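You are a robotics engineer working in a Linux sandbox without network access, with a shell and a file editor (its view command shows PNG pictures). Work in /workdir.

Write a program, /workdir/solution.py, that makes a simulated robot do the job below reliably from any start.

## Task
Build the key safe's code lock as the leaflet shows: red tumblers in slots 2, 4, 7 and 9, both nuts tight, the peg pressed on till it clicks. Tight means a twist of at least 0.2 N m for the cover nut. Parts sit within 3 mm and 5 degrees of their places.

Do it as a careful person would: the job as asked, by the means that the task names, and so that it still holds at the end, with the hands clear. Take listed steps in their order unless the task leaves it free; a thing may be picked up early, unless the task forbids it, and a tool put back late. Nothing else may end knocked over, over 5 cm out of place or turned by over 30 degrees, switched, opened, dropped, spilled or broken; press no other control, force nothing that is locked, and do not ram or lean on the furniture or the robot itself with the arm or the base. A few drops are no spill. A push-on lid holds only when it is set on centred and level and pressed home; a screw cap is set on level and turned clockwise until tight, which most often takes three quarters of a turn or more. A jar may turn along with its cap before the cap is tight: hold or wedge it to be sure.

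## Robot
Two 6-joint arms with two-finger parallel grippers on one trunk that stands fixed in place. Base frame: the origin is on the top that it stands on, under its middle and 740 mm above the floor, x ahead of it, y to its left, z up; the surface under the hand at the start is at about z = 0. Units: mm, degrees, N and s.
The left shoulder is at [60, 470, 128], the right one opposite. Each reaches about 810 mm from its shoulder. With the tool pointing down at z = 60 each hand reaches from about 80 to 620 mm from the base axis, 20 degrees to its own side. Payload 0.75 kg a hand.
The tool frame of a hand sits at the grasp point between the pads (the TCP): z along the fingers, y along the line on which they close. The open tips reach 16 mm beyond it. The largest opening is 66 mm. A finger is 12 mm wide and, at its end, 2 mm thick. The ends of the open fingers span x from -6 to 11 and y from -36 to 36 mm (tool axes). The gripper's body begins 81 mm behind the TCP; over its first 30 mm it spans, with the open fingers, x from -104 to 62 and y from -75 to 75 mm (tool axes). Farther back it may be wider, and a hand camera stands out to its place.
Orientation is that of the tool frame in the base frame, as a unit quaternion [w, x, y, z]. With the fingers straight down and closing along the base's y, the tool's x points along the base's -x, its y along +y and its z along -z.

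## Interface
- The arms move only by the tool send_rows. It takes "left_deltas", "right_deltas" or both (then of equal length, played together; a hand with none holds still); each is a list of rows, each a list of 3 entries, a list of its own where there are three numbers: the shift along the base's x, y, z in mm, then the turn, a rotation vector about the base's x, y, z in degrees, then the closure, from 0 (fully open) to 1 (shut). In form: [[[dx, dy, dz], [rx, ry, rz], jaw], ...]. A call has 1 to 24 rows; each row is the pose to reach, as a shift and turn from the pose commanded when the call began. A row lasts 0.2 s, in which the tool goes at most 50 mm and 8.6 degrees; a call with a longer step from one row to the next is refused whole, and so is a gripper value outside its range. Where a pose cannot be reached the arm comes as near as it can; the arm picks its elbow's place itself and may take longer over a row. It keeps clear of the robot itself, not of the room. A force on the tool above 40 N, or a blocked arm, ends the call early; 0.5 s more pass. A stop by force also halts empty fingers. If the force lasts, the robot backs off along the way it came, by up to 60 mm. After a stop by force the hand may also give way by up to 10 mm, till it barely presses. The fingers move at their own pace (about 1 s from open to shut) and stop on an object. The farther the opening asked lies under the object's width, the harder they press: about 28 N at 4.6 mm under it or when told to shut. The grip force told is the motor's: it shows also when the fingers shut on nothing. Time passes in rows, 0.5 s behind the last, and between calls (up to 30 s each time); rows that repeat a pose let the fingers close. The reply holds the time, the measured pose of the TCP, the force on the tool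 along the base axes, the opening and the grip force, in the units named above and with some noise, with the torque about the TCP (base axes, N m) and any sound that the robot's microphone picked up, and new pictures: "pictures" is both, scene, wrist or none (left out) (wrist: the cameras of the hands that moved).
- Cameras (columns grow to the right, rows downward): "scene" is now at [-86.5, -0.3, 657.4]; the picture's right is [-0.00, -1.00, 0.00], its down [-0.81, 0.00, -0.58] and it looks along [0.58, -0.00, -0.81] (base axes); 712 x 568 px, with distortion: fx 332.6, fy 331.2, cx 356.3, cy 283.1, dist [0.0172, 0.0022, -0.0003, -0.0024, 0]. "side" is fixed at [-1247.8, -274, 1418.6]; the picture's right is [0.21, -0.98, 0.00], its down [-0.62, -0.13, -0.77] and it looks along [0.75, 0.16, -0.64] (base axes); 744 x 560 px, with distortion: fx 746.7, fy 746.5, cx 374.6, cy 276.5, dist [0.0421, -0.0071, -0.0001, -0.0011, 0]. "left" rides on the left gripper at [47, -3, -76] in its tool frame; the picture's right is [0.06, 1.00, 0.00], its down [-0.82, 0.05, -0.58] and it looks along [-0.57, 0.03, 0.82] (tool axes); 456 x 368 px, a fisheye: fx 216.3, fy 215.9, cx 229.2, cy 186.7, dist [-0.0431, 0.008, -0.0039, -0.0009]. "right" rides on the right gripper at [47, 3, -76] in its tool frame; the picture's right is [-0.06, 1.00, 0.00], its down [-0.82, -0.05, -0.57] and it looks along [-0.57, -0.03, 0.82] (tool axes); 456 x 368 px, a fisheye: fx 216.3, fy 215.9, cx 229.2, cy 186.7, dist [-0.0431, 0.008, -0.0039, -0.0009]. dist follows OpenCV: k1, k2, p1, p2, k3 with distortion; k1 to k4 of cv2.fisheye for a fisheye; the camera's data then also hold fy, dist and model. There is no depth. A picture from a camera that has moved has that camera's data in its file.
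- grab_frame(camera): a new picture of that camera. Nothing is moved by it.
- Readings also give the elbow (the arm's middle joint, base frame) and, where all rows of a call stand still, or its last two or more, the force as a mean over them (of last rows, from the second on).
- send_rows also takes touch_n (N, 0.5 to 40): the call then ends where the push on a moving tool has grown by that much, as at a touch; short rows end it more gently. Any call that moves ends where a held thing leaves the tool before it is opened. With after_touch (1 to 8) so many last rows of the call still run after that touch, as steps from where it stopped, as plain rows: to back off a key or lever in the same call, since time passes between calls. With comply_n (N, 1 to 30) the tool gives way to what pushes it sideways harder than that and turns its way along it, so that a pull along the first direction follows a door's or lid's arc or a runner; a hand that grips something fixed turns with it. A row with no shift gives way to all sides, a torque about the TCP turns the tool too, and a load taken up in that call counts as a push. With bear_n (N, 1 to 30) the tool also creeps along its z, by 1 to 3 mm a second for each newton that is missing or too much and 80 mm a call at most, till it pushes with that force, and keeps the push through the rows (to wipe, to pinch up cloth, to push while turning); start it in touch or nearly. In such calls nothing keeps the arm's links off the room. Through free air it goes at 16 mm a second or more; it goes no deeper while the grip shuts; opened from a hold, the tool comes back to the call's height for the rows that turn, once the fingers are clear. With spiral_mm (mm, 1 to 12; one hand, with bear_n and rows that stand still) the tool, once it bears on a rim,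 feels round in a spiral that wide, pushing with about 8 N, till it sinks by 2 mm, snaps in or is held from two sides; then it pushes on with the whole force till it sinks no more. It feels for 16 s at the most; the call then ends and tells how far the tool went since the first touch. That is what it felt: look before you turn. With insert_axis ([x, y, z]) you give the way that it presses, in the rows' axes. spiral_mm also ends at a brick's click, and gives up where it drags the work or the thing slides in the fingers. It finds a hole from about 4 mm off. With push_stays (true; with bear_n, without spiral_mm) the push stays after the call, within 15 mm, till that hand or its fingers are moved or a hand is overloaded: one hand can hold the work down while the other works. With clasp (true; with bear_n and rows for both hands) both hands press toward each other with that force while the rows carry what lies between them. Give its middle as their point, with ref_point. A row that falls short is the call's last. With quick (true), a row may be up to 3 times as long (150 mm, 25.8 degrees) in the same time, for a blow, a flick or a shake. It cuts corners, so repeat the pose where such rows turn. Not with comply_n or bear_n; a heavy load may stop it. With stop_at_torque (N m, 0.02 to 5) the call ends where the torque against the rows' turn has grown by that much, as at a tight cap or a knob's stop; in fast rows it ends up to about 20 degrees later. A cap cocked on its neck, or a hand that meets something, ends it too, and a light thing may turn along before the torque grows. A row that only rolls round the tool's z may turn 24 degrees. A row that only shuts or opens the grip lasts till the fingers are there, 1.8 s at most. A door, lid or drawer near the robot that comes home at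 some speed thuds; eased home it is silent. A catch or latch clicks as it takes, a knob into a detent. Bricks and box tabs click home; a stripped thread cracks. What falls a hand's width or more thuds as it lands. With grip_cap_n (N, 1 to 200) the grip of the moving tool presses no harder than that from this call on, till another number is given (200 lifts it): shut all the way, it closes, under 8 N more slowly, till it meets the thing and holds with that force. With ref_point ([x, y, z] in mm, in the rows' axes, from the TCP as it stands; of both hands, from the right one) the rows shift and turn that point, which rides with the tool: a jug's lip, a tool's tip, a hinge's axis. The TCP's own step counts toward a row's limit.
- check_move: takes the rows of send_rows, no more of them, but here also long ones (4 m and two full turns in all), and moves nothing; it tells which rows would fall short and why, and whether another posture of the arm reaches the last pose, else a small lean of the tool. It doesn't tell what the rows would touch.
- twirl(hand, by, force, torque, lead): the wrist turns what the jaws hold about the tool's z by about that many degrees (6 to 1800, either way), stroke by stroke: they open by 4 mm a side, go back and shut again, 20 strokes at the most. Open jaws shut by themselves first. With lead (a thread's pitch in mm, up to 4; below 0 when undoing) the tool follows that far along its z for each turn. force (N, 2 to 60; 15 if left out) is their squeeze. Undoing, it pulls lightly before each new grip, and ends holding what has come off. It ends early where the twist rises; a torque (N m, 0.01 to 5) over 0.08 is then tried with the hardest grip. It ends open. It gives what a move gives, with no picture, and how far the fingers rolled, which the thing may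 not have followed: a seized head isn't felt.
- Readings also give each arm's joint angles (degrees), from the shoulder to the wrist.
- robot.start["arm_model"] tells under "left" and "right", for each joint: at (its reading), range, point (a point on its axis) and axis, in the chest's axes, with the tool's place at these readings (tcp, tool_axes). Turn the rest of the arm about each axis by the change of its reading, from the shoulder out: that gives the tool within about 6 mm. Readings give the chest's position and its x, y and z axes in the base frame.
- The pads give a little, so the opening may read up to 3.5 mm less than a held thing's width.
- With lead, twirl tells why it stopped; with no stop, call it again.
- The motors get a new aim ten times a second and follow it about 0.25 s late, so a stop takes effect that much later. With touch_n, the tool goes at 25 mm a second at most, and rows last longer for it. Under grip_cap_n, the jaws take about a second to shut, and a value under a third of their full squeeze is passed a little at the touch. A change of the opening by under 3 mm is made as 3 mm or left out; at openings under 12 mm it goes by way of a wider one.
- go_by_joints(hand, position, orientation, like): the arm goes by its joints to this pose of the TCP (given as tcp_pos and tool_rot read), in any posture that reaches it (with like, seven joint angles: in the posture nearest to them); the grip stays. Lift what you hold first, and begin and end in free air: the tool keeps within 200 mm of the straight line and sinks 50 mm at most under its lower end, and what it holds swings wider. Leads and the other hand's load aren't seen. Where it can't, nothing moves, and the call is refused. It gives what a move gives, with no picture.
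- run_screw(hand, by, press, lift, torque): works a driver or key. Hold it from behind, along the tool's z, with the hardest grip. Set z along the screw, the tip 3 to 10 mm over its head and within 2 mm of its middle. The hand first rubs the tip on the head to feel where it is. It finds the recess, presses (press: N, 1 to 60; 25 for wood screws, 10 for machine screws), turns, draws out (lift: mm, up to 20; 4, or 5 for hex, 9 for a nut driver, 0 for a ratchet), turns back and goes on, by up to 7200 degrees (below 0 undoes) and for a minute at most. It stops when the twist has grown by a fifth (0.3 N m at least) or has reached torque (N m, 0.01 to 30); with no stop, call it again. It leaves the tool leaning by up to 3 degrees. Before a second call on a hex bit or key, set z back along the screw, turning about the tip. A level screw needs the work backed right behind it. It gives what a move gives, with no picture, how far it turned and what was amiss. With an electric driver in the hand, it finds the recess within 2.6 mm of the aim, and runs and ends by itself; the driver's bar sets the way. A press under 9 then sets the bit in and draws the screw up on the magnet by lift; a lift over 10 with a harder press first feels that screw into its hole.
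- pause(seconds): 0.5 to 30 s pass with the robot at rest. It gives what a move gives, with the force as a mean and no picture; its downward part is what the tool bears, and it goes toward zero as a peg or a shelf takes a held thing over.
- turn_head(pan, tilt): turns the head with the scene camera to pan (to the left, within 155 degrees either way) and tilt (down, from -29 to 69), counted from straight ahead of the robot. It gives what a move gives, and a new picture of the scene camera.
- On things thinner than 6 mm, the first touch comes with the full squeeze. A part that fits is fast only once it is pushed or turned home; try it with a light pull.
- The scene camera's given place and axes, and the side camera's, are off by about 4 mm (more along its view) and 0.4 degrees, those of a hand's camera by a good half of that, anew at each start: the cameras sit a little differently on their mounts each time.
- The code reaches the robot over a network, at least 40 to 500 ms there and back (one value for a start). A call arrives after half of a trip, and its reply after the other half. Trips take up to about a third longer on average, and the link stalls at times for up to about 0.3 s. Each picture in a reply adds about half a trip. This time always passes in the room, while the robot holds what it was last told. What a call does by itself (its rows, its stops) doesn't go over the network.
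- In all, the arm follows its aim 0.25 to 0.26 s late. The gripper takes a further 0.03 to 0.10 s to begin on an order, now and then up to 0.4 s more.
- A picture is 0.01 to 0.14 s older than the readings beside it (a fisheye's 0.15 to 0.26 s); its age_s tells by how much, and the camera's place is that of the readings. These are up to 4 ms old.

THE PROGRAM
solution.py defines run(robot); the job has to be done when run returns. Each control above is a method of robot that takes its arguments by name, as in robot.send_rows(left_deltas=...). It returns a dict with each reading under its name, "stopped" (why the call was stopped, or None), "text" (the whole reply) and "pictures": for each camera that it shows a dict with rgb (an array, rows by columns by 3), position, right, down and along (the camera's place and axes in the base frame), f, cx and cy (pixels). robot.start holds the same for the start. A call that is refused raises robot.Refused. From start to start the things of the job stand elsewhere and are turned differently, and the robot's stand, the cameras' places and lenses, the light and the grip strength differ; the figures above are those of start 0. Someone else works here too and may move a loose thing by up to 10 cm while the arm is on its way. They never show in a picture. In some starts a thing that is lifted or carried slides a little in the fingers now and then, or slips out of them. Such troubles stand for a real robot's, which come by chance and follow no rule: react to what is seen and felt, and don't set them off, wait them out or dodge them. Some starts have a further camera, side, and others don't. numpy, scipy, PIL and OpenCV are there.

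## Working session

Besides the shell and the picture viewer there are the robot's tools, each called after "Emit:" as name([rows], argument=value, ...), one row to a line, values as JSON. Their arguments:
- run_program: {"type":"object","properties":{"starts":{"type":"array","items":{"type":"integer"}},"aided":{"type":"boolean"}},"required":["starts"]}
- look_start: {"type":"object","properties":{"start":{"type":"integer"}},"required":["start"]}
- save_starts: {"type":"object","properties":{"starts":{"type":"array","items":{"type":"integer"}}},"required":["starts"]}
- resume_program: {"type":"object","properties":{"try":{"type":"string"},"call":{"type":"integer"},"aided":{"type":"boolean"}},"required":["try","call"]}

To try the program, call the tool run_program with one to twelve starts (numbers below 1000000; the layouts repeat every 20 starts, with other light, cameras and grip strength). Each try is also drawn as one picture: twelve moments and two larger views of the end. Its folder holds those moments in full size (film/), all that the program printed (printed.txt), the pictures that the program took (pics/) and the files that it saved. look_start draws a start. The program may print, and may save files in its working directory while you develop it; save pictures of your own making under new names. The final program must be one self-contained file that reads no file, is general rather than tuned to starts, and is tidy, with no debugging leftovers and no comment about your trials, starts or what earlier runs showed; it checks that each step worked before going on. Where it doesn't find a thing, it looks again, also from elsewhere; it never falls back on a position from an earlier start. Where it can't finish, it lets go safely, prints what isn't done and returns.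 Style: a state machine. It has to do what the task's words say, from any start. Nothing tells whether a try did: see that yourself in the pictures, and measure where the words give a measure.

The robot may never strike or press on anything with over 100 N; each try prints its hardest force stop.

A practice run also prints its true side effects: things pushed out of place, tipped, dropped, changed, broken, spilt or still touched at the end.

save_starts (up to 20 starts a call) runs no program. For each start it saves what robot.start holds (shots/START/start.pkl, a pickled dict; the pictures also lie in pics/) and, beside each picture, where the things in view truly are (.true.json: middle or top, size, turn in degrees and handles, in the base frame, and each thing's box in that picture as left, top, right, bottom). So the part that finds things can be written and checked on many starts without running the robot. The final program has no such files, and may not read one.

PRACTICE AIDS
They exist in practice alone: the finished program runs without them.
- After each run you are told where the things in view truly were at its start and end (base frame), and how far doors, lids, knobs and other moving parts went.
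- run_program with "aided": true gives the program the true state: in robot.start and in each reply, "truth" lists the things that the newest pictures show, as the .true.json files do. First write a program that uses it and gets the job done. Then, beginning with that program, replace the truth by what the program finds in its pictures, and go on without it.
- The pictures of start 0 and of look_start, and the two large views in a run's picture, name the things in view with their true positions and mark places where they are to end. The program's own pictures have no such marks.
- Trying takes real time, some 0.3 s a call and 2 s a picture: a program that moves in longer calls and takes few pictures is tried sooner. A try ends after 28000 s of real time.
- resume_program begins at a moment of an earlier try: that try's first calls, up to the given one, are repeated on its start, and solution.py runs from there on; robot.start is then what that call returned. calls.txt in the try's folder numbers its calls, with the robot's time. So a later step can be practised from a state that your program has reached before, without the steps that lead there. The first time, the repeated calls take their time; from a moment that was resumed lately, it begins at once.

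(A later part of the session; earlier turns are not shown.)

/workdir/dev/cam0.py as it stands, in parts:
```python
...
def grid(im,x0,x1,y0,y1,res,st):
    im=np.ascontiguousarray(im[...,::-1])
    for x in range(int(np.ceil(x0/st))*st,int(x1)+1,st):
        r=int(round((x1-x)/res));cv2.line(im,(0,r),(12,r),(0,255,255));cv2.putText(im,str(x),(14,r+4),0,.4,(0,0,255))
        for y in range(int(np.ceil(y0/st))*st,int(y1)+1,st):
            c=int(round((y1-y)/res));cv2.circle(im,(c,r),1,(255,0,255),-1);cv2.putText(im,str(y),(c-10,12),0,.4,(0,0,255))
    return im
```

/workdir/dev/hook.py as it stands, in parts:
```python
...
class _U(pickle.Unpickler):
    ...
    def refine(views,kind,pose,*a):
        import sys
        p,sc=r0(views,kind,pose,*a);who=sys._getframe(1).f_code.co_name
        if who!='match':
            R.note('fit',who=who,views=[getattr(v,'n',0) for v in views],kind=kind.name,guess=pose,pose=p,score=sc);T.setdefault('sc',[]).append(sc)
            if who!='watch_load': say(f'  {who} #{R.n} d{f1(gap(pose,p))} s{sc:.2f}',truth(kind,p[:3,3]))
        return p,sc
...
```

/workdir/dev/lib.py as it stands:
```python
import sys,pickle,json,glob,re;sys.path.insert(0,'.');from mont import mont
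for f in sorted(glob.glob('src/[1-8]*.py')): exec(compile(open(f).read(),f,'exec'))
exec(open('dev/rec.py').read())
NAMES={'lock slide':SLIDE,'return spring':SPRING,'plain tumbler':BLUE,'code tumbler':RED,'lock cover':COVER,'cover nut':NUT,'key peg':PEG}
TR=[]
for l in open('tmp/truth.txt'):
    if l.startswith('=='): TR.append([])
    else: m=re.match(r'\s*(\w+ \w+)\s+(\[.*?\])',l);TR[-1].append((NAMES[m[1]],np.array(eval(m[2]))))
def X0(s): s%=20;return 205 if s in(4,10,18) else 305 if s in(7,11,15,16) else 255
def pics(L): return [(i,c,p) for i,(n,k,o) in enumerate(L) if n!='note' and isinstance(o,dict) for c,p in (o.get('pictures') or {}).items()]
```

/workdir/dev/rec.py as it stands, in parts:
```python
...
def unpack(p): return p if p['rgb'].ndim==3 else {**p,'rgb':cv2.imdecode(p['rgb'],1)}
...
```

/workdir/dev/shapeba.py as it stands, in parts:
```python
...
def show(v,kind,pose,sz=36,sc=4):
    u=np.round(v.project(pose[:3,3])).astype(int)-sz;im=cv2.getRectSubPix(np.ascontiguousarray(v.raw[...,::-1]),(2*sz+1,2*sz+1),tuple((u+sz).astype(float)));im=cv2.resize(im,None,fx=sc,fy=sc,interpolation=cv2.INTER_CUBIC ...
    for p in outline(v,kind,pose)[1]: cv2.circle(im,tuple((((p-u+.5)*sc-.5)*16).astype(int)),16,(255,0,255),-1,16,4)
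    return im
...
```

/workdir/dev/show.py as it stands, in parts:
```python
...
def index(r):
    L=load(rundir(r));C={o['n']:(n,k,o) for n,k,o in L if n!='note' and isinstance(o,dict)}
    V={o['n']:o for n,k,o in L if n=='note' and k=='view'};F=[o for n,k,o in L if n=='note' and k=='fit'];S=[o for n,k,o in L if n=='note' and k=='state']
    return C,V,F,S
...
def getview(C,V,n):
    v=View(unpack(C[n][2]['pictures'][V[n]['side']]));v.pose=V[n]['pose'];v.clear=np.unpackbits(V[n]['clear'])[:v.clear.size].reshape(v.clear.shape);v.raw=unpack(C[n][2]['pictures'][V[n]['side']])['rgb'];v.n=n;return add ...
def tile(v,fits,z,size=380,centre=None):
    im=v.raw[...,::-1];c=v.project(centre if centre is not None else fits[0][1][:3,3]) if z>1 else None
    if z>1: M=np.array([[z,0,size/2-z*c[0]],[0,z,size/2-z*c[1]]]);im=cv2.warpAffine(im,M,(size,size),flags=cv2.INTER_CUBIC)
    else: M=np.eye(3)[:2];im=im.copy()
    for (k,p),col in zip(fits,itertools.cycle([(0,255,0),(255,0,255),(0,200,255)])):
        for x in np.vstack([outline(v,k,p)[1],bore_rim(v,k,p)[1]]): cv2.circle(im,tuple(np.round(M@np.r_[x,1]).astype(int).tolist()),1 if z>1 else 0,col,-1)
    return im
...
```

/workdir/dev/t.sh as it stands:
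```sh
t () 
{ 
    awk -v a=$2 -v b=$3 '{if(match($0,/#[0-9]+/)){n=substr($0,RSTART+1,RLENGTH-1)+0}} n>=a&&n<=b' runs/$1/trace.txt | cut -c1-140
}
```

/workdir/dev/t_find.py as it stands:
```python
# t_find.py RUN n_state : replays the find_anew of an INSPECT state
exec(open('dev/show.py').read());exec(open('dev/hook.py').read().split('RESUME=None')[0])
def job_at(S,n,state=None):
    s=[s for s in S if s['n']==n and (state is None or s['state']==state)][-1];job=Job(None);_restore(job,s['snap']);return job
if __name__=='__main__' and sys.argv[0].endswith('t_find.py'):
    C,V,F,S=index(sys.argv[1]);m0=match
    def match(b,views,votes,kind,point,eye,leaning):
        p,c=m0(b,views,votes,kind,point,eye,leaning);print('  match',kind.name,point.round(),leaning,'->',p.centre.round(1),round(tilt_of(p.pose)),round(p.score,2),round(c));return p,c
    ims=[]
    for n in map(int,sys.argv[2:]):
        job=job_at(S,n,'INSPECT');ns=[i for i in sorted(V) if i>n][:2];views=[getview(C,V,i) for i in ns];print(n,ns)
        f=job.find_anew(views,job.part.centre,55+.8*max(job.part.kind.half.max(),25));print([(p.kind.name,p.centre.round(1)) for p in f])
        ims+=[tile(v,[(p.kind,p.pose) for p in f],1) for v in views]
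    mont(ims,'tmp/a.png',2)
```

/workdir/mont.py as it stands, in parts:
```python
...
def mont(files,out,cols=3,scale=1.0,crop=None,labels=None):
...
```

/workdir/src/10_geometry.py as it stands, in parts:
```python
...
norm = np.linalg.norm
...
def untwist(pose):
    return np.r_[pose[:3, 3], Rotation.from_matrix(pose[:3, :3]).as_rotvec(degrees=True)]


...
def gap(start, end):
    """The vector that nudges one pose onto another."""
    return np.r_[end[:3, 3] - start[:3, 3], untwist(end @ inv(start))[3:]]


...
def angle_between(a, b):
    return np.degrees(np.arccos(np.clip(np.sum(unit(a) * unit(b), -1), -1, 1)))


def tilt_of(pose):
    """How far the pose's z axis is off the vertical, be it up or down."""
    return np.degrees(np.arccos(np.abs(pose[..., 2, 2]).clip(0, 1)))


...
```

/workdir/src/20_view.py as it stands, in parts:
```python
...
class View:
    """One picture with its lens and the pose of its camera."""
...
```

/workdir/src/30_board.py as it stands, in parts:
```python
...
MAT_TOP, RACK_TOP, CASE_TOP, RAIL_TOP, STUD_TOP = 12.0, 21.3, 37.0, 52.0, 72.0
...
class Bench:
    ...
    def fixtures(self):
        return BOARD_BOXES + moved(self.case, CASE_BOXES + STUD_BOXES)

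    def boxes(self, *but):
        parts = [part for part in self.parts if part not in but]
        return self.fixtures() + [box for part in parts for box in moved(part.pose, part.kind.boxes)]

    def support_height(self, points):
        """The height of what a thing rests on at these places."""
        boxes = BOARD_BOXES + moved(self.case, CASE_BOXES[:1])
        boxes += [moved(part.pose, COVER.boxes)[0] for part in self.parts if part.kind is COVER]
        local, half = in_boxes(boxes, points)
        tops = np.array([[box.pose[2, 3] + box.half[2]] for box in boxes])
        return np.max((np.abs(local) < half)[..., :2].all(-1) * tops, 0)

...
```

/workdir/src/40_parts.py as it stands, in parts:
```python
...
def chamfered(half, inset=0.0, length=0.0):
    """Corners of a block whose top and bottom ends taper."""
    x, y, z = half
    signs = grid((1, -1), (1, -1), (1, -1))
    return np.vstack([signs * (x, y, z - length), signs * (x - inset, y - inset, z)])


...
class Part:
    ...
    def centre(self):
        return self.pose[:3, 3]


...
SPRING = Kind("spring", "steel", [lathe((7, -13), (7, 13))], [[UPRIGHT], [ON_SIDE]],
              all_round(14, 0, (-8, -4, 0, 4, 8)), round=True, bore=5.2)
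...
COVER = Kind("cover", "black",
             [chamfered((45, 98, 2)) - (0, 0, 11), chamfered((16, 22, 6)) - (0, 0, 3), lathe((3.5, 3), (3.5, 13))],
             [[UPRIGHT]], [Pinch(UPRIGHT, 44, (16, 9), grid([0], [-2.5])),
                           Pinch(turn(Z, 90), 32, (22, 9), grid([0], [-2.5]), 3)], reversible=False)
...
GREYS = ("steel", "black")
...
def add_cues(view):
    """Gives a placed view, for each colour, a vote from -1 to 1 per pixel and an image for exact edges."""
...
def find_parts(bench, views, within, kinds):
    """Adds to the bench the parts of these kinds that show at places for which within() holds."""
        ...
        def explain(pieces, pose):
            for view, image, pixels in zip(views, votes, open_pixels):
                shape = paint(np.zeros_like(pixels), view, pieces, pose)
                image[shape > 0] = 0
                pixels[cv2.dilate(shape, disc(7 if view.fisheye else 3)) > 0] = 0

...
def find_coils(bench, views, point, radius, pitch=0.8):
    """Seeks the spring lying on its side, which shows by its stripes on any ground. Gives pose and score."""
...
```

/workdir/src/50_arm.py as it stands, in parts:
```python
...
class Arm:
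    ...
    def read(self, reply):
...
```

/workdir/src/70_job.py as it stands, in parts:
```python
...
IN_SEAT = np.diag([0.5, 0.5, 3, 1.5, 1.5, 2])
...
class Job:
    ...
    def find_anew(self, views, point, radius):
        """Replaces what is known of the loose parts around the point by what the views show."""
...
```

View /workdir/tmp/a.png

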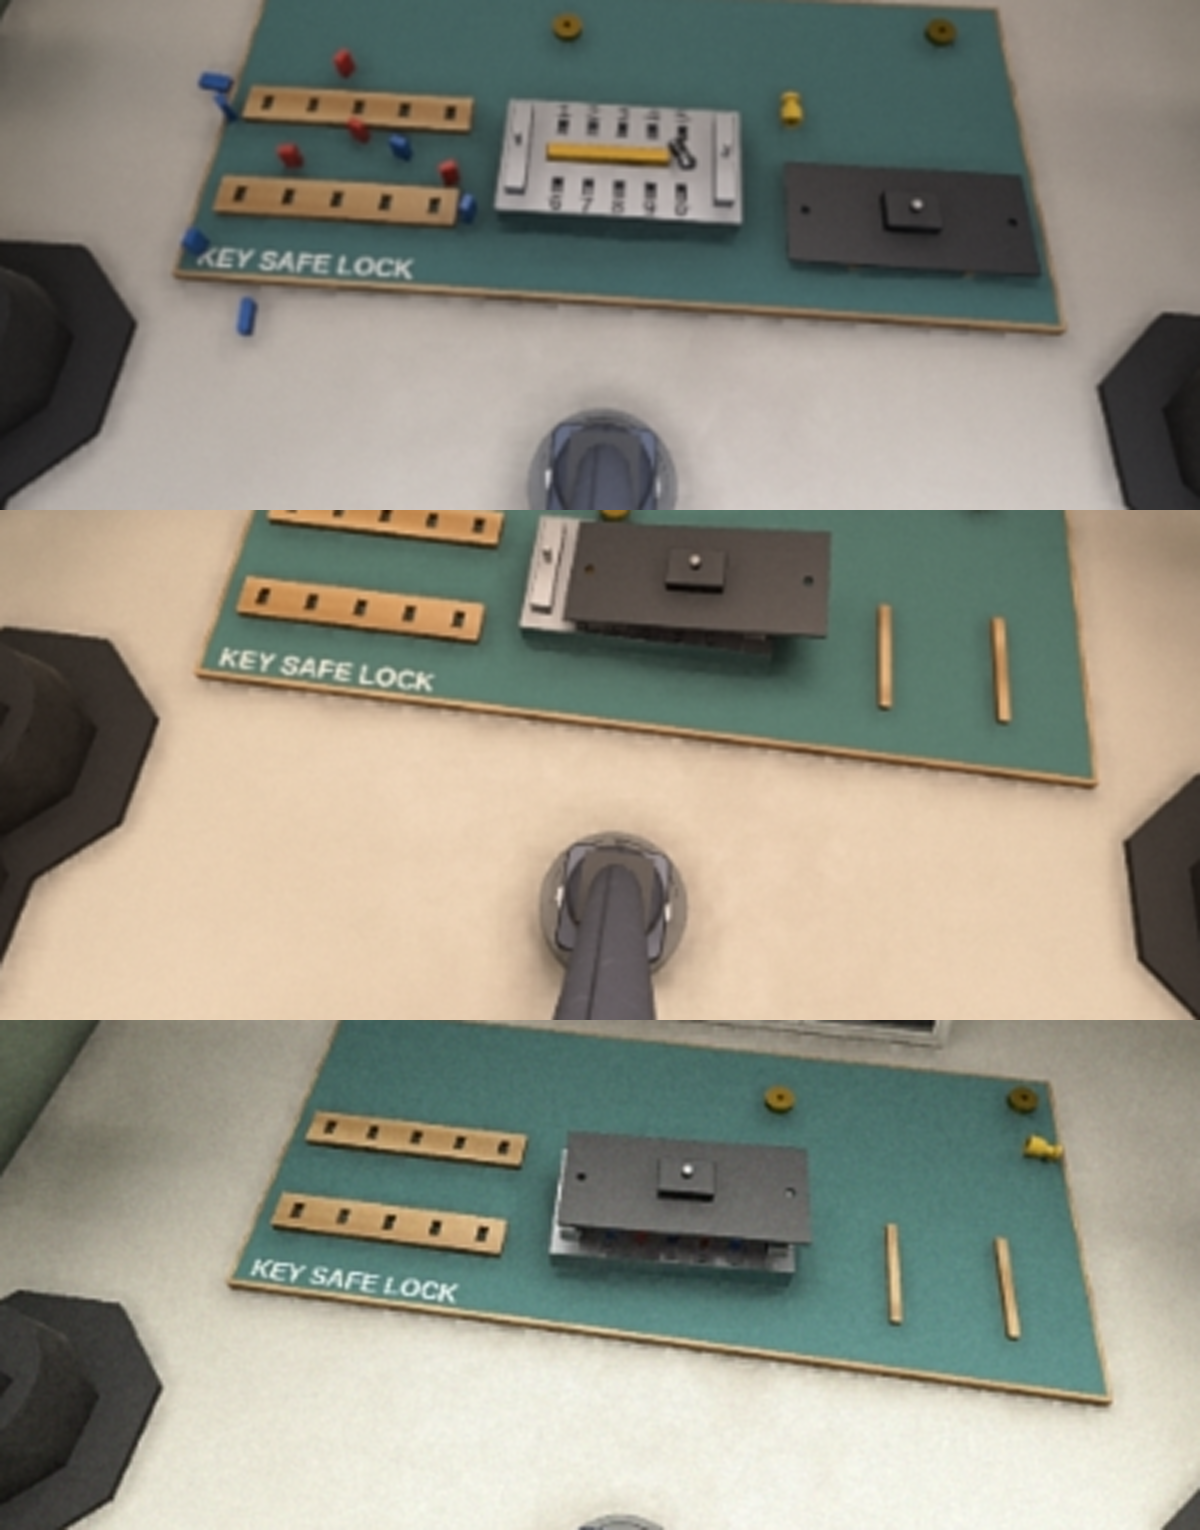

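```bash
cd /workdir && for d in runs/0[2-4]*; do [ -f $d/trace.txt ] && awk -v d=${d#runs/} '/^[A-Z_]+ #/{s=$0} /left the tool|has slipped|has turned in/{print d, substr(s,1,38), "|", substr($0,1,70)}' $d/trace.txt; done | cut -c1-130 | tail -50
```

```text
032_start38 TIGHTEN #574 t1079 [right nut]  | !! tighten: stopped in row 1 (right hand): the held thing left the too
032_start38 SEAT #614 t1127 [right nut]  | !! seat: stopped in row 5 (right hand): the held thing left the tool; 
032_start38 SEAT #628 t1152 [right nut]  | !! seat: stopped in row 1 (right hand): the held thing left the tool; 
032_start38 SET_DOWN #655 t1188 [right nut]  | !! set_down: stopped in row 3 (right hand): the held thing left the to
032_start38 SEAT #666 t1210 [right nut]  | !! seat: stopped in row 4 (right hand): the held thing left the tool; 
032_start38 SEAT #682 t1243 [right nut]  | !! seat: stopped in row 3 (right hand): the held thing left the tool; 
032_start38 SEAT #696 t1276 [right nut]  | !! seat: stopped in row 3 (right hand): the held thing left the tool; 
032_start38 SET_DOWN #725 t1315 [right nut]  | !! set_down: stopped in row 6 (right hand): the held thing left the to
032_start38 SEAT #736 t1340 [right nut]  | !! seat: stopped in row 3 (right hand): the held thing left the tool; 
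032_start38 SEAT #748 t1365 [right nut]  | !! seat: stopped in row 1 (right hand): the held thing left the tool; 
032_start38 SEAT #770 t1403 [right nut]  | !! seat: stopped in row 3 (right hand): the held thing left the tool; 
035_start48 SEAT #16 t41 [slide]  | !! seat: stopped in row 3 (left hand): the held thing left the tool; t
035_start48 SEAT #332 t624 [left nut]  | !! seat: stopped in row 4 (right hand): the held thing left the tool; 
035_start48 SEAT #344 t645 [left nut]  | !! seat: stopped in row 8 (right hand): the held thing left the tool; 
038_start54 PICK #308 t600 [left nut] right w26 o4 | !! pick: stopped in row 4 (right hand): the held thing left the tool; 
038_start56 SCREW #425 t803 [right nut]  | !! screw: stopped in row 11 (right hand): the held thing left the tool
038_start57 SEAT #16 t38 [slide]  | !! seat: stopped in row 10 (left hand): the held thing left the tool; 
038_start57 PICK #588 t1325 [left nut] right w26 o | !! pick: stopped in row 4 (right hand): the held thing left the tool; 
038_start58 PICK #309 t928 [tumbler 9] left w14 o2 | !! pick: stopped in row 4 (left hand): the held thing left the tool; t
040_start67 PICK #407 t740 [right nut] right w26 o | !! pick: stopped in row 4 (right hand): the held thing left the tool; 
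040_start68 SEAT #279 t502 [tumbler 0]  | !! seat: stopped in row 24 (left hand): the held thing left the tool; 
040_start69 SET_DOWN #783 t1483 [tumbler 1]  | !! set_down: stopped in row 5 (left hand): the held thing left the too
040_start72 SEAT #331 t731 [left nut]  | !! seat: stopped in row 9 (right hand): the held thing left the tool; 
042_start68 SEAT #296 t541 [tumbler 0]  | !! seat: the blue tumbler has turned in the fingers
046_start83 PICK #12 t36 [slide] right w12 o26 c0. | !! pick: stopped in row 4 (right hand): the held thing left the tool; 
```

```bash
cd /workdir && . dev/t.sh; t 046_start87 530 800 | grep -v "^CHOOSE\|reg #" | head -70; t 046_start82 500 2000 | grep -E "^!!|cover \[|found.*cover" | head -20
```

```text
  follow_part #530 d[-0.2 0.1 0.7 0 0.2 -0.2] s0.92 
  follow_part #532 d[-0.2 -0.5 0.2 0.1 0 0.2] s0.94 
  load #534 h[-0.8 0 -2.5 -0.2 -0.5 -0.2] s0.83/0.83 o43.5 seat[-24.4 -229 -4.3] 
SEAT #534 t1143 [cover] 
  load #535 h[-1 0 -2.5 -0.1 -0.3 -0.1] s0.92/0.92 o43.5 seat[-0.8 -6.5 43.5] 
!! TEST RELEASE cover [-6.9 -12.5 110.5]
!! seat: released
RECOVER #537 t1149 [cover] 
SURVEY #540 t1156 [cover] 
!! the lock case is not where it was
CALIBRATE #541 t1156 [cover] 
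INSPECT #545 t1167 [cover] cover [29 -9.1 31]
SURVEY #548 t1179 [cover] 
!! the lock case is not where it was
CALIBRATE #550 t1183 [cover] 
SEARCH #555 t1203 [cover] 
  found #558 cover [-45 -15.2 52.6] t12 s0.37 
INSPECT #558 t1213 [cover] cover [-45 -15.2 52.6]
  found #561 cover [-21.9 -21.8 53.4] t0 s0.27 
SURVEY #564 t1237 [cover] 
!! the lock case is not where it was
CALIBRATE #566 t1241 [cover] 
INSPECT #572 t1266 [cover] cover [-4.3 -10.9 41]
SURVEY #574 t1272 [cover] 
!! the lock case is not where it was
CALIBRATE #576 t1276 [cover] 
SEARCH #581 t1296 [cover] 
  found #583 nut [136.1 -93.3 18.5] t0 s0.93 
  found #593 nut [135.9 -93 18.2] t0 s0.92 
  found #607 nut [136.1 -92.9 18.5] t0 s0.90 
  found #618 peg [112.8 -325.5 20.6] t86 s0.93 
  found #618 nut [168.1 -315.9 18.2] t0 s0.92 
  found #628 nut [168.2 -316.1 18.3] t0 s0.92 
  found #636 nut [167.5 -316.2 18.5] t0 s0.93 
  found #636 peg [112.3 -325.6 20.8] t86 s0.95 
  found #650 nut [168.2 -316 18.3] t0 s0.89 
SURVEY #653 t1519 [cover] 
!! the lock case is not where it was
CALIBRATE #655 t1522 [cover] 
INSPECT #659 t1535 [cover] cover [30.5 -17.9 31]
  found #661 nut [135.4 -93.1 18.5] t0 s0.97 
SURVEY #661 t1542 [cover] 
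!! the lock case is not where it was
CALIBRATE #663 t1550 [cover] 
INSPECT #668 t1568 [cover] cover [-69.1 -9.7 31]
  found #670 cover [-112.9 -10.4 22.6] t1 s0.75 
PLAN #670 t1573 [cover] 
PICK #670 t1573 [cover] left w44 o58 c0.2 tilt 1/0 seat pad[0 0 -2.5]
  follow_part #672 d[0.8 0.3 0.8 0 0.8 -0.1] s0.77 
  follow_part #673 d[-0.1 0 0.4 0 0.2 0] s0.81 
  load #675 h[0.1 0 -2.5 0.1 0.2 0] s0.85/0.78 o43.5 seat[-106.9 -0.3 -18] 
SEAT #675 t1588 [cover] 
  load #676 h[0.1 0 -2.5 0.1 0.6 -0.1] s0.83/0.84 o43.5 seat[-1.1 1 39] 
  load #677 h[0.1 0 -2.5 0.1 0.5 -0.1] s0.91/0.91 o43.5 seat[-0.8 0.8 25.5] 
  load #678 h[0.1 0 -2.5 0.1 0.5 -0.1] s0.89/0.90 o43.5 seat[-0.2 0.1 21.3] 
  lower + [-0.7 -0.1 14.1] F[6.5, -11.3, -1.4]
  lower + [0.1 -0.4 1.7] F[-0.6, -0.5, 0.9]
  load #684 h[0.2 0 -2.4 0.1 0.6 -0.1] s0.85/0.85 o43.5 seat[0 -0.5 1.6] 
CHECK #686 t1602 [cover] 
  check #689 d[-0.6 -0.2 -2 -0.2 -1.4 0.2] s0.77 
SURVEY #689 t1612 [left nut] 
INSPECT #691 t1617 [left nut] nut [135.4 -93.1 18.5]
  found #693 nut [136.2 -93.3 18.3] t0 s0.90 
PLAN #693 t1625 [left nut] 
PICK #693 t1625 [left nut] right w26 o40 c0.6 tilt 20/20 seat pad[0 0 4]
  follow_part #694 d[0.1 0 -0.5 -0.3 0.4 0] s0.92 
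  follow_part #695 d[0.5 0.4 -0.3 -0.2 0.2 0.3] s0.96 
  load #697 h[-1 -0.2 1 0 0.5 0] s0.99/0.99 o24.5 seat[145.9 -169.5 -22.4] 
SEAT #697 t1634 [left nut] 
  load #698 h[-1 -0.2 1 0 0.4 0] s0.99/0.99 o24.5 seat[16.3 -21.9 42.5] 
!! the lock case is not where it was
INSPECT #528 t1115 [cover] cover [28.3 -38.4 31]
!! the lock case is not where it was
!! the lock case is not where it was
INSPECT #610 t1358 [cover] cover [28.3 -38 31]
  found #612 cover [16.9 -23.6 39.9] t7 s0.26 
  found #614 cover [-5 -21.9 48] t5 s0.31 
!! the lock case is not where it was
!! plan: no room to take the nut
!! the lock case is not where it was
!! the lock case is not where it was
!! not done: cover, left nut, right nut, peg
```

```bash
cd /workdir && cat > tmp/v2.py <<'E'
exec(open('dev/show.py').read())
C,V,F,S=index('046/80')
p=np.array([4,-49,45.])
c=[(norm(V[n]['pose'][:3,3]-p),n) for n in V if n>66 and angle_between(V[n]['pose'][:3,2],p-V[n]['pose'][:3,3])<45]
c.sort();print([(round(a),n) for a,n in c[:12]])
ims=[]
for a,n in c[:6]:
    v=getview(C,V,n);ims.append(tile(v,[],5,centre=p))
mont(ims,'tmp/a.png',3,labels=[str(n) for a,n in c[:6]])
E
python tmp/v2.py; grep -i spring runs/046_start80/printed.txt | tail -3
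```

```text
[(175, 131), (176, 302), (178, 126), (182, 312), (182, 141), (184, 299), (184, 128), (186, 297), (189, 300), (189, 129), (193, 144), (196, 137)]
```

View /workdir/tmp/a.png

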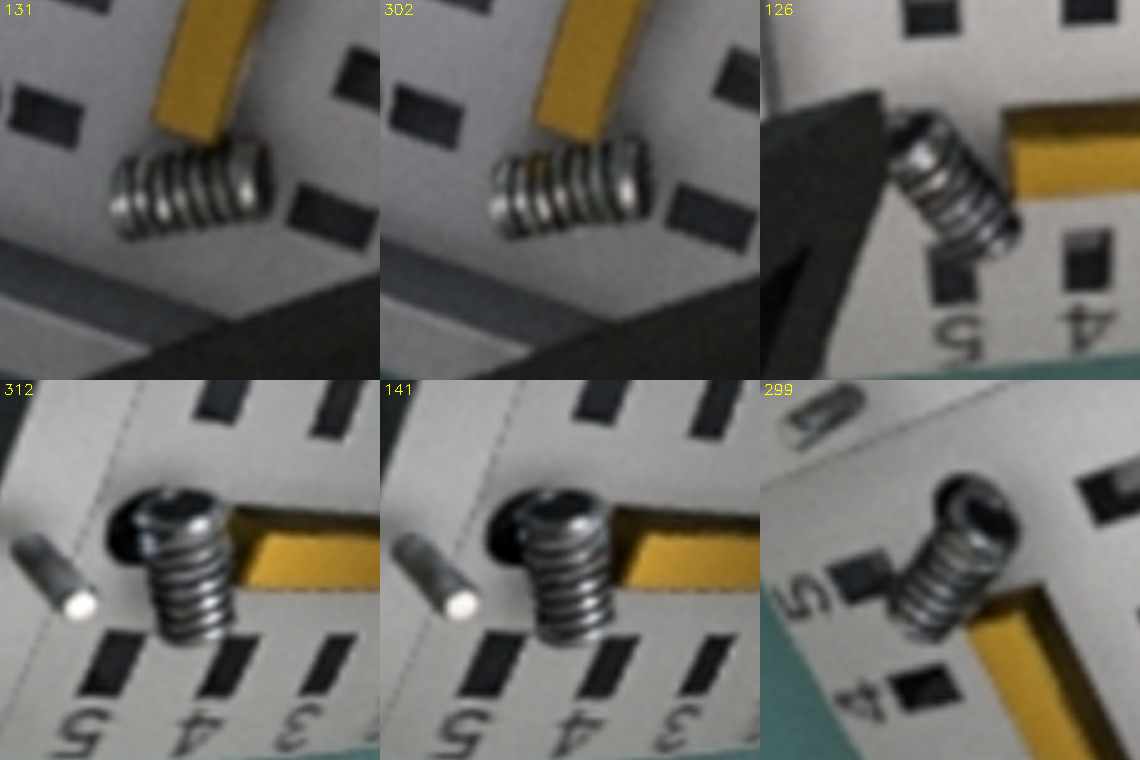

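```bash
cd /workdir && . dev/t.sh; t 046_start80 120 150 | head -12; cat > tmp/v3.py <<'E'
exec(open('dev/t_find.py').read())
C,V,F,S=index('046/80')
s=[s for s in S if s['state']=='SEARCH'][0];job=job_at(S,s['n'],'SEARCH');print(s['n'],[n for n in V if 120<n<150])
p=np.array([4,-49,45.])
for ns in ([126],[128],[129],[131],[141],[144],[126,128],[129,131]):
    vs=[getview(C,V,n) for n in ns]
    for pt,r in ((p,8),(np.array([-20,0,15.]),100),(np.array([-20,-130,15.]),100)):
        pose,sc=find_coils(job.bench,vs,pt,r);print(ns,r,pose[:3,3].round(1),pose[:3,2].round(2),round(sc,2))
E
python tmp/v3.py
```

```text
  found #120 red tumbler [-10 275 25.9] t0 s0.88 
  found #120 blue tumbler [-92 331 25.8] t0 s0.96 
  found #120 spring [-97.5 276.8 25] t0 s0.44 
  found #120 spring [-97.7 308.5 24.9] t0 s0.26 
  found #120 spring [-97.5 277.4 25] t0 s0.38 
  found #122 red tumbler [-10.1 275 25.9] t0 s0.97 
  found #122 blue tumbler [-92 330.9 25.9] t0 s0.74 
  found #122 spring [-97.8 307.1 25] t0 s0.25 
SURVEY #122 t361 [spring] 
CHOOSE #124 t367 [spring] 
SEARCH #124 t367 [spring] 
  found #129 peg [68.7 -146.2 20.7] t86 s0.92 
124 [121, 122, 125, 126, 128, 129, 131, 132, 134, 135, 137, 138, 140, 141, 143, 144, 145, 146, 147, 148]
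[126] 8 [6.4 -49 44] [0.9 0.44 0] 0.42
[126] 100 [6.4 -48.8 44] [0.9 0.44 0] 0.41
[126] 100 [7.2 -48.4 44] [0.9 0.44 0] 0.41
[128] 8 [7.2 -46.6 44] [0.87 0.5 0] 0.27
[128] 100 [-48.8 -84 44] [1 -0.03 0] 0.36
[128] 100 [8.8 -87.6 44] [0 -1 0] 0.34
[129] 8 [8.8 -55.4 44] [0.95 -0.31 0] 0.0
[129] 100 [60.8 -64.8 19] [0.98 -0.17 0] 0.19
[129] 100 [-32.8 -94.8 19] [0.07 -1 0] 0.19
[131] 8 [3.2 -49.8 44] [0.87 0.5 0] 0.61
[131] 100 [3.2 -49.6 44] [0.87 0.5 0] 0.61
[131] 100 [3.2 -50 44] [0.87 0.5 0] 0.62
[141] 8 [3.2 -49.8 44] [0.87 0.5 0] 0.48
[141] 100 [3.2 -49.6 44] [0.87 0.5 0] 0.48
[141] 100 [3.2 -50 44] [0.87 0.5 0] 0.47
[144] 8 [-0.8 -53.8 44] [0.93 -0.37 0] 0.0
[144] 100 [1.6 69.6 44] [0.14 0.99 0] 0.41
[144] 100 [50.4 -51.6 44] [0.93 -0.37 0] 0.05
[126, 128] 8 [7.2 -47.4 44] [0.87 0.5 0] 0.32
[126, 128] 100 [8 -48 44] [0.9 0.44 0] 0.32
[126, 128] 100 [7.2 -47.6 44] [0.9 0.44 0] 0.32
[129, 131] 8 [3.2 -49.8 44] [0.87 0.5 0] 0.31
[129, 131] 100 [3.2 -49.6 44] [0.87 0.5 0] 0.31
[129, 131] 100 [3.2 -50 44] [0.87 0.5 0] 0.31
```

```bash
cd /workdir && cat > tmp/v4.py <<'E'
exec(open('dev/t_find.py').read())
for r in sys.argv[1:]:
    C,V,F,S=index(r)
    out=[]
    # views near the pocket before and after the spring was seated
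    ch=[s for s in S if s['state']=='CHECK']
    sp=[s for s in ch if s['snap']['steps'][0][1] and not s['snap']['steps'][1][1]][-1]
    for s in (ch[0],sp,ch[ch.index(sp)+1],ch[ch.index(sp)+2]):
        job=job_at(S,s['n'],'CHECK');ns=[i for i in sorted(V) if i>s['n']][:2];views=[getview(C,V,i) for i in ns]
        pose=job.bench.case@job.steps[1].seat
        p,sc=refine(views,SPRING,pose,job.bench.boxes(job.steps[1].part),IN_SEAT,(7,4,2,2));out.append(f'{sc:.2f} {gap(pose,p)[:3].round(1)}')
    print(r,' | '.join(out))
E
python tmp/v4.py 041/67 041/68 041/69 041/72 041/75 041/76 041/77 041/78 2>&1 | tail
```

```text
041/67 0.54 [0.5 0.2 -9] | 0.69 [0.1 0.5 0.5] | 0.33 [0.1 0 -0.8] | 0.77 [0.2 0.6 0.5]
041/68 0.47 [0.3 0.6 -8.7] | 0.65 [0.5 0.3 0.7] | 0.37 [-0.3 0.1 -0.4] | 0.73 [0.1 0.2 0.6]
041/69 0.36 [0.2 0.3 -8.8] | 0.74 [0.1 0.2 0.6] | 0.62 [-0.4 -0.1 -0.5] | 0.75 [-0.1 0.1 0.3]
041/72 0.44 [0.4 -0.4 -9.7] | 0.74 [0.2 0 0.3] | 0.54 [0 0.4 -0.3] | 0.81 [0.2 -0.1 0.3]
041/75 0.53 [0.5 0.6 -8.7] | 0.77 [-0.1 0.3 0.6] | 0.49 [-0.2 0.1 -0.9] | 0.76 [-0.5 0.2 0.3]
041/76 0.47 [0.1 0.3 -9] | 0.73 [0.3 -0.2 0.7] | 0.35 [-0.4 0.2 -1.7] | 0.70 [0.3 -0.2 1.1]
041/77 0.52 [0 0.4 -9] | 0.84 [-0.2 0.2 -0.3] | 0.45 [-0.4 0.2 -1.4] | 0.79 [-0.3 0.2 -0.4]
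041/78 0.54 [-0.1 1.1 -8.5] | 0.71 [-0.3 0 0.2] | 0.58 [-0.3 -0.3 -0.2] | 0.72 [-0.6 0.2 0.2]
```

```bash
cd /workdir && cp -r src old/src_046 && cat dev/lib.py && cat dev/t_scene.py && cat dev/t_close.py && grep -i "cover" runs/046_start82/printed.txt | tail -3
```

```text
import sys,pickle,json,glob,re;sys.path.insert(0,'.');from mont import mont
for f in sorted(glob.glob('src/[1-8]*.py')): exec(compile(open(f).read(),f,'exec'))
exec(open('dev/rec.py').read())
NAMES={'lock slide':SLIDE,'return spring':SPRING,'plain tumbler':BLUE,'code tumbler':RED,'lock cover':COVER,'cover nut':NUT,'key peg':PEG}
TR=[]
for l in open('tmp/truth.txt'):
    if l.startswith('=='): TR.append([])
    else: m=re.match(r'\s*(\w+ \w+)\s+(\[.*?\])',l);TR[-1].append((NAMES[m[1]],np.array(eval(m[2]))))
def X0(s): s%=20;return 205 if s in(4,10,18) else 305 if s in(7,11,15,16) else 255
def pics(L): return [(i,c,p) for i,(n,k,o) in enumerate(L) if n!='note' and isinstance(o,dict) for c,p in (o.get('pictures') or {}).items()]
exec(open('dev/lib.py').read())
for s in range(20):
    o=pickle.load(open(f'shots/{s}/start.pkl','rb'));t=time.time()
    B=Bench();v=View(o['pictures']['scene']);b=B.find_base(v);add_cues(v);x0=X0(s)
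    def within(p):
        q=carry(inv(b),p);return (p[:,0]<235)&(q[:,0]>30)&(np.abs(p[:,1])<480)&(np.hypot(q[:,0],q[:,1])>55)&(np.hypot(q[:,0]-60,np.abs(q[:,1])-470)>115)
    find_parts(B,[v],within,KINDS);out=[];es=[];ps=B.parts
    for k,c in TR[s]:
        c=c-[x0,0,0];m=[p for p in ps if p.kind.colour==k.colour and norm((p.centre-c)[:2])<15]
        if m: m=min(m,key=lambda p:norm(p.centre-c));ps.remove(m);es.append(norm((m.centre-c)[:2]));out+=[f'(spring {m.score:.2f})']*(k is SPRING)
        else: out.append(f'MISS {k.name} {c}')
    print(s,round(time.time()-t,1),np.median(es).round(1),max(es).round(1),*out,'| extra',*[f'{p.kind.name}{p.centre[:2].astype(int)} {p.score:.2f}' for p in ps if not(p.kind is SPRING and p.centre[0]<-85)],sum(p.kind is SPRING and p.centre[0]<-85 for p in ps))
# t_close.py COLOUR [v]: find_parts on stored pairs
exec(open('dev/show.py').read())
import multiprocessing as mp;cv2.setNumThreads(1)
def pairs(): return [p for f in sorted(glob.glob('data/*.pkl')) for p in pickle.load(open(f,'rb'))]
def setup(p):
    j=Job(None);sn=p['snap'];j.base=sn['rest']['base'];j.bench.case=p['V'][p['ns'][1]]['case']
    j.bench.parts=[Part(**{**q,'kind':KN[q['kind']]}) for i,q in enumerate(sn['parts']) if i in sn['bench']['parts'] and (q['seated'] or q['kind']=='cover')]
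    if not any(q.kind is COVER for q in j.bench.parts): j.bench.parts.append(Part(COVER,shift(-30,-235,33)))
    return j,[getview(p['C'],p['V'],n) for n in p['ns']]
def one(p):
    j,vs=setup(p);ks=[k for k in KINDS if k.colour==col];j.missing_kinds=lambda:ks;out=[];rad=75
    if col=='steel': j.steps[0].done=True
    if col=='black':
        rad=130
        for s in j.steps[:12]: s.done=True
    f=j.find_anew(vs,p['point'],rad)
    for k,c,yaw,tilt in p['truth']:
        if KN[k].colour!=col or any(q.seated and norm(q.centre-c)<4 for q in j.bench.parts): continue
        m=[q for q in f if norm(q.centre-c)<14];d=norm((c-p['point'])[:2]);tag=f"{p['run']} {p['ns'][0]} {k} {c} tt{tilt}"
        if m:
            q=min(m,key=lambda q:norm(q.centre-c));f.remove(q);t=angle_between(q.pose[:3,2],[0,0,1]);te=min(abs(t-tilt),abs(180-t-tilt) if q.kind.reversible else 999);e=norm(q.centre-c)
            out.append(('near' if d<25 else 'far',e if q.kind.name==k else 99,te,q.score,q.exact,tag+f' -> {q.kind.name} e{(q.centre-c).round(1)} t{t:.0f} s{q.score:.2f}'))
        elif d<25: out.append(('miss',0,0,0,0,tag))
    return out+[('false',0,0,q.score,q.exact,f"{p['run']} {p['ns'][0]} {q.kind.name} {q.centre.round()} t{tilt_of(q.pose):.0f} s{q.score:.2f}") for q in f]
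if sys.argv[0].endswith('t_close.py'):
    col=sys.argv[1];P=[p for p in pairs() if col=='steel' and (not p['snap']['steps'][1][1] or 'all' in sys.argv) or col!='steel' and any(KN[t[0]].colour==col and norm((t[1]-p['point'])[:2])<25 for t in p['truth'])];t0=time.time()
    R=sum(mp.Pool(2).map(one,P),[]);N=[r for r in R if r[0]=='near'];bad=[r for r in N if r[1]>1.6 or r[2]>6 or not r[4]]
    print(len(P),'pairs',round(time.time()-t0),'s; near',len(N),'bad',len(bad),'err',np.percentile([r[1] for r in N],[50,90]),'score',np.percentile([r[3] for r in N],[10,50]),'miss',sum(r[0]=='miss' for r in R),'false',sum(r[0]=='false' for r in R),'false exact',sum(r[0]=='false' and r[4] for r in R))
    for r in (bad+[r for r in R if r[0]=='miss' or r[0]=='false' and r[4]])[:30]: print(' ',r[0],r[5])
```

```bash
cd /workdir && python dev/t_close.py black; python - <<'E'
import sys;sys.path.insert(0,'dev');from ed import sub
sub('40','''        if colour in GREYS:
            for box in bench.fixtures()[2:]:
                explain([chamfered(box.half)], box.pose)
''','''        if colour == "steel":
            for box in bench.fixtures()[2:]:
                explain([chamfered(box.half)], box.pose)
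''')
E
python dev/t_close.py black
```

```text
10 pairs 4 s; near 10 bad 7 err [2.15 2.59] score [0.79 0.81] miss 0 false 0 false exact 0
  near 024/0 317 cover [-30 -235 33] tt0 -> cover e[0 -0.3 -2.5] t0 s0.90
  near 024/2 277 cover [-30 -235 33] tt0 -> cover e[-0.5 -0.2 -2] t1 s0.77
  near 024/5 300 cover [-30 -235 33] tt0 -> cover e[-0.1 -0.2 -2.6] t0 s0.89
  near 029/23 330 cover [-30 -235 33] tt0 -> cover e[-0.1 -0.1 -2.2] t1 s0.86
  near 029/24 265 cover [-30 -235 33] tt0 -> cover e[-0.2 -0.2 -2.6] t1 s0.79
  near 029/37 554 cover [-80 -217 32] tt11 -> cover e[-1.1 -0.2 -2] t12 s0.80
  near 029/37 728 cover [-84 -219 32] tt10 -> cover e[0.1 -0.5 -1.8] t10 s0.81
10 pairs 3 s; near 10 bad 7 err [2.15 2.59] score [0.79 0.81] miss 0 false 0 false exact 0
  near 024/0 317 cover [-30 -235 33] tt0 -> cover e[0 -0.3 -2.5] t0 s0.90
  near 024/2 277 cover [-30 -235 33] tt0 -> cover e[-0.5 -0.2 -2] t1 s0.77
  near 024/5 300 cover [-30 -235 33] tt0 -> cover e[-0.1 -0.2 -2.6] t0 s0.89
  near 029/23 330 cover [-30 -235 33] tt0 -> cover e[-0.1 -0.1 -2.2] t1 s0.86
  near 029/24 265 cover [-30 -235 33] tt0 -> cover e[-0.2 -0.2 -2.6] t1 s0.79
  near 029/37 554 cover [-80 -217 32] tt11 -> cover e[-1.1 -0.2 -2] t12 s0.80
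  near 029/37 728 cover [-84 -219 32] tt10 -> cover e[0.1 -0.5 -1.8] t10 s0.81
```

```bash
cd /workdir && cat > dev/t_cover.py <<'E'
# cover candidates in the head views and close views of recorded runs
exec(open('dev/t_find.py').read())
import multiprocessing as mp;cv2.setNumThreads(1)
def one(r):
    C,V,F,S=index(r);out=[]
    sv=[s for s in S if s['state']=='SURVEY' and not s['snap']['steps'][12][1]]
    for s in sv[:1]+sv[5:6]+[s for s in sv if s['snap']['steps'][11][1]][:2]:
        job=job_at(S,s['n'],'SURVEY');ns=[i for i in C if i>s['n'] and 'scene' in (C[i][2].get('pictures') or {})]
        if not ns: continue
        v=View(unpack(C[min(ns)][2]['pictures']['scene']));v.pose=job.head;add_cues(v)
        job.bench.parts=[p for p in job.bench.parts if p.seated];find_parts(job.bench,[v],job.on_table,[COVER])
        out.append(' '.join(f'{p.centre.round()}y{untwist(p.pose)[5]:.0f} s{p.score:.2f}' for p in job.bench.parts if p.kind is COVER))
    for s in [s for s in S if s['state']=='INSPECT' and s['snap']['parts'][s['snap']['part']]['kind']=='cover'][:1]:
        job=job_at(S,s['n'],'INSPECT');views=[getview(C,V,i) for i in [i for i in sorted(V) if i>s['n']][:2]];t0=time.time()
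        out.append('close '+' '.join(f'{p.centre.round()} t{tilt_of(p.pose):.0f} s{p.score:.2f}' for p in job.find_anew(views,job.part.centre,133) if p.kind is COVER)+f' {time.time()-t0:.0f}s')
    return r+' '+' | '.join(out)
R=[d[5:].replace('_start','/') for a in sys.argv[1:] for d in sorted(glob.glob(f'runs/{a}*'))]
for l in mp.Pool(2).imap(one,R): print(l)
E
python dev/t_cover.py 039 041 046
```

```text
039/60 [-33 -233 31]y0 s0.94 | [-33 -233 31]y0 s0.93 | [-33 -233 31]y0 s0.95 | close [-30 -236 31] t0 s0.88 1s
039/61 [-32 -234 31]y-0 s0.80 | [-32 -234 31]y-0 s0.78 | [-32 -234 31]y-0 s0.84 | close [-30 -235 31] t1 s0.79 1s
039/62 [-32 -234 31]y-0 s0.73 | [-33 -234 31]y0 s0.84 | [-32 -234 31]y-0 s0.76 | close [-30 -235 31] t1 s0.78 1s
039/63 [-32 -234 31]y0 s0.84 | [-33 -234 31]y0 s0.88 | [-33 -234 31]y0 s0.90 | close [-30 -235 31] t1 s0.75 1s
039/64 [-31 -234 31]y-1 s0.64 | [-31 -234 31]y-1 s0.63 | [-31 -234 31]y-1 s0.65 | close [-30 -235 31] t0 s0.68 1s
039/65 [-32 -234 31]y-0 s0.69 | [-32 -234 31]y-0 s0.73 | [-32 -234 31]y-0 s0.70 | close [-30 -235 31] t0 s0.84 0s
039/66 [-32 -233 31]y-0 s0.77 | [-32 -233 31]y-0 s0.78 | [-32 -233 31]y-0 s0.77 | close [-30 -235 31] t1 s0.80 0s
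041/67 [-31 -234 31]y-0 s0.66 | [-31 -234 31]y0 s0.65 | [-31 -234 31]y-0 s0.67 | close [-30 -235 30] t1 s0.82 1s
041/68 [-32 -234 31]y0 s0.91 | [-32 -234 31]y0 s0.90 | [-32 -234 31]y0 s0.90 | close [-30 -235 31] t0 s0.94 1s
041/69 [-31 -234 31]y0 s0.80 | [-31 -234 31]y0 s0.80 | [-31 -234 31]y0 s0.80 | close [-30 -235 31] t0 s0.95 0s
041/72 [-33 -234 31]y-0 s0.76 | [-33 -234 31]y-0 s0.75 | [-33 -234 31]y0 s0.78 | close [-30 -235 31] t1 s0.70 1s
041/75 [-33 -233 31]y0 s0.88 | [-33 -233 31]y0 s0.91 | [-33 -233 31]y0 s0.91 | close [-30 -235 30] t1 s0.84 1s
041/76 [-33 -234 31]y0 s0.84 | [-33 -234 31]y0 s0.87 | [-33 -234 31]y0 s0.88 | close [-30 -235 30] t0 s0.95 1s
041/77 [-31 -234 31]y-0 s0.76 | [-31 -234 31]y-0 s0.76 | [-31 -234 31]y-0 s0.75 | close [-30 -235 31] t1 s0.91 1s
041/78 [-32 -234 31]y-0 s0.87 | [-32 -234 31]y0 s0.87 | [-32 -234 31]y-0 s0.86 | close [-30 -235 31] t1 s0.80 0s
046/80 [-32 -233 31]y0 s0.75 | [-32 -234 31]y-0 s0.74
046/81 [-32 -234 31]y0 s0.85 | [-32 -234 31]y0 s0.83 | [-32 -234 31]y0 s0.83 | close [-30 -235 31] t1 s0.75 1s
046/82 [-33 -234 31]y0 s0.93 | [-33 -234 31]y0 s0.93 | [-33 -234 31]y0 s0.93 | [4 -37 56]y5 s0.46 | close [-30 -236 32] t0 s0.80 1s
046/83 [-31 -233 31]y-0 s0.62 | [-31 -233 31]y-0 s0.61 | [-31 -233 31]y-0 s0.62 | close [-31 -235 31] t1 s0.69 1s
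046/84 [-33 -234 31]y-0 s0.76 | [-33 -234 31]y-0 s0.74 | [-32 -234 31]y-0 s0.71 | close [-31 -235 31] t1 s0.73 1s
046/85 [-33 -234 31]y0 s0.93 | [-33 -234 31]y0 s0.94 | [-33 -234 31]y0 s0.91 | close [-30 -235 30] t1 s0.84 1s
046/87 [-33 -234 31]y0 s0.77 | [-33 -234 31]y0 s0.79 | [-33 -234 31]y-0 s0.77 | [10 -13 56]y3 s0.49 [-16 -16 66]y6 s0.29 | close [-31 -234 30] t1 s0.77 0s
```

```bash
cd /workdir && python - <<'E'
import sys;sys.path.insert(0,'dev');from ed import sub
sub('40','''    places = grid(point[0] + steps, point[1] + steps, range(-12, 25, 3) if leaning else [6 if kind is COVER else 0])
    places[:, 2] = (places[:, 2] + bench.support_height(places)).clip(0)
''','''    places = grid(point[0] + steps, point[1] + steps, range(-12, 25, 3) if leaning else [0])
    ground = bench.support_height(places)
    if kind is COVER:  # it lies on its battens, or on the studs
        ground += np.where(ground < CASE_TOP, 6, 28)
    places[:, 2] = (places[:, 2] + ground).clip(0)
''')
E
cat > tmp/v5.py <<'E'
exec(open('dev/t_find.py').read())
ims=[]
for r,n0,p in (('046/82',455,np.array([0,-28,77.])),('046/87',540,np.array([-5,-12,83.]))):
    C,V,F,S=index(r)
    job=job_at(S,n0,'SURVEY');v=View(unpack(C[n0+1][2]['pictures']['scene']));v.pose=job.head;add_cues(v)
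    job.bench.parts=[p for p in job.bench.parts if p.seated];keep=list(job.bench.parts);find_parts(job.bench,[v],job.on_table,[COVER])
    print([(q.centre.round(),untwist(q.pose)[3:].round(),round(q.score,2)) for q in job.bench.parts if q.kind is COVER])
    c=[(n,round(norm(V[n]['pose'][:3,3]-p))) for n in V if n0<n<(640 if '82' in r else 575) and angle_between(V[n]['pose'][:3,2],p-V[n]['pose'][:3,3])<40 and norm(V[n]['pose'][:3,3]-p)<240];print(c)
    for (a,_),(b,_) in list(zip(c[::2],c[1::2]))[:6]:
        job.bench.parts=list(keep);vs=[getview(C,V,a),getview(C,V,b)];t0=time.time()
        f=[q for q in job.find_anew(vs,p,133) if q.kind is COVER]
        print(a,b,[(q.centre.round(1),untwist(q.pose)[3:].round(),round(q.score,2)) for q in f],round(time.time()-t0))
        if len(ims)<(4 if '82' in r else 8): ims+=[tile(v,[(q.kind,q.pose) for q in f],1) for v in vs]
mont(ims,'tmp/a.png',4)
E
python tmp/v5.py
```

```text
[(array([-12, -35, 78]), array([0, 0, 5]), np.float64(0.54))]
[(457, 150), (458, 123), (460, 223), (461, 179), (464, 219), (529, 146), (530, 172), (533, 172), (534, 179), (536, 180), (537, 194), (539, 158), (540, 169), (542, 223), (543, 141), (546, 220), (611, 155), (612, 136), (613, 170), (614, 153), (618, 175), (619, 201), (621, 182), (622, 188), (624, 141), (625, 197), (629, 202), (630, 192), (632, 159), (633, 160), (635, 152), (636, 123), (638, 223), (639, 180)]
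457 458 [(array([-6.8, -12.2, 74.5]), array([-8, -1, -1]), np.float64(0.68))] 3
460 461 [(array([-7.6, -30.5, 76.3]), array([-8, -1, 0]), np.float64(0.71))] 2
464 529 [(array([-9.2, -63.7, 76.7]), array([0, 3, -12]), np.float64(0.31))] 2
530 533 [(array([-0.7, -29.5, 74.8]), array([-8, 1, 11]), np.float64(0.52))] 2
534 536 [(array([1.9, -39.9, 76.4]), array([-8, 1, 11]), np.float64(0.49))] 1
537 539 [(array([-1.1, -27.5, 75.4]), array([-8, 0, 11]), np.float64(0.76))] 3
[(array([-5, -13, 78]), array([0, 0, 3]), np.float64(0.59))]
[(547, 135), (548, 166), (551, 179), (552, 192), (554, 160), (555, 183), (557, 154), (558, 150), (560, 184), (561, 157), (562, 179), (564, 208), (573, 157), (574, 160)]
547 548 [(array([-6.2, -35.9, 83.5]), array([0, 0, 3]), np.float64(0.67))] 1
551 552 [(array([-7.8, -2.3, 83]), array([0, -1, 3]), np.float64(0.55))] 1
554 555 [(array([-6.9, -12.3, 82.7]), array([0, 0, 3]), np.float64(0.75))] 1
557 558 [(array([-8.2, 6.9, 83.3]), array([0, 0, 3]), np.float64(0.52))] 1
560 561 [(array([-7.2, -12.4, 83.4]), array([0, 0, 3]), np.float64(0.74))] 1
562 564 [(array([-8.8, -12.9, 83.8]), array([1, 0, 4]), np.float64(0.42))] 0
```

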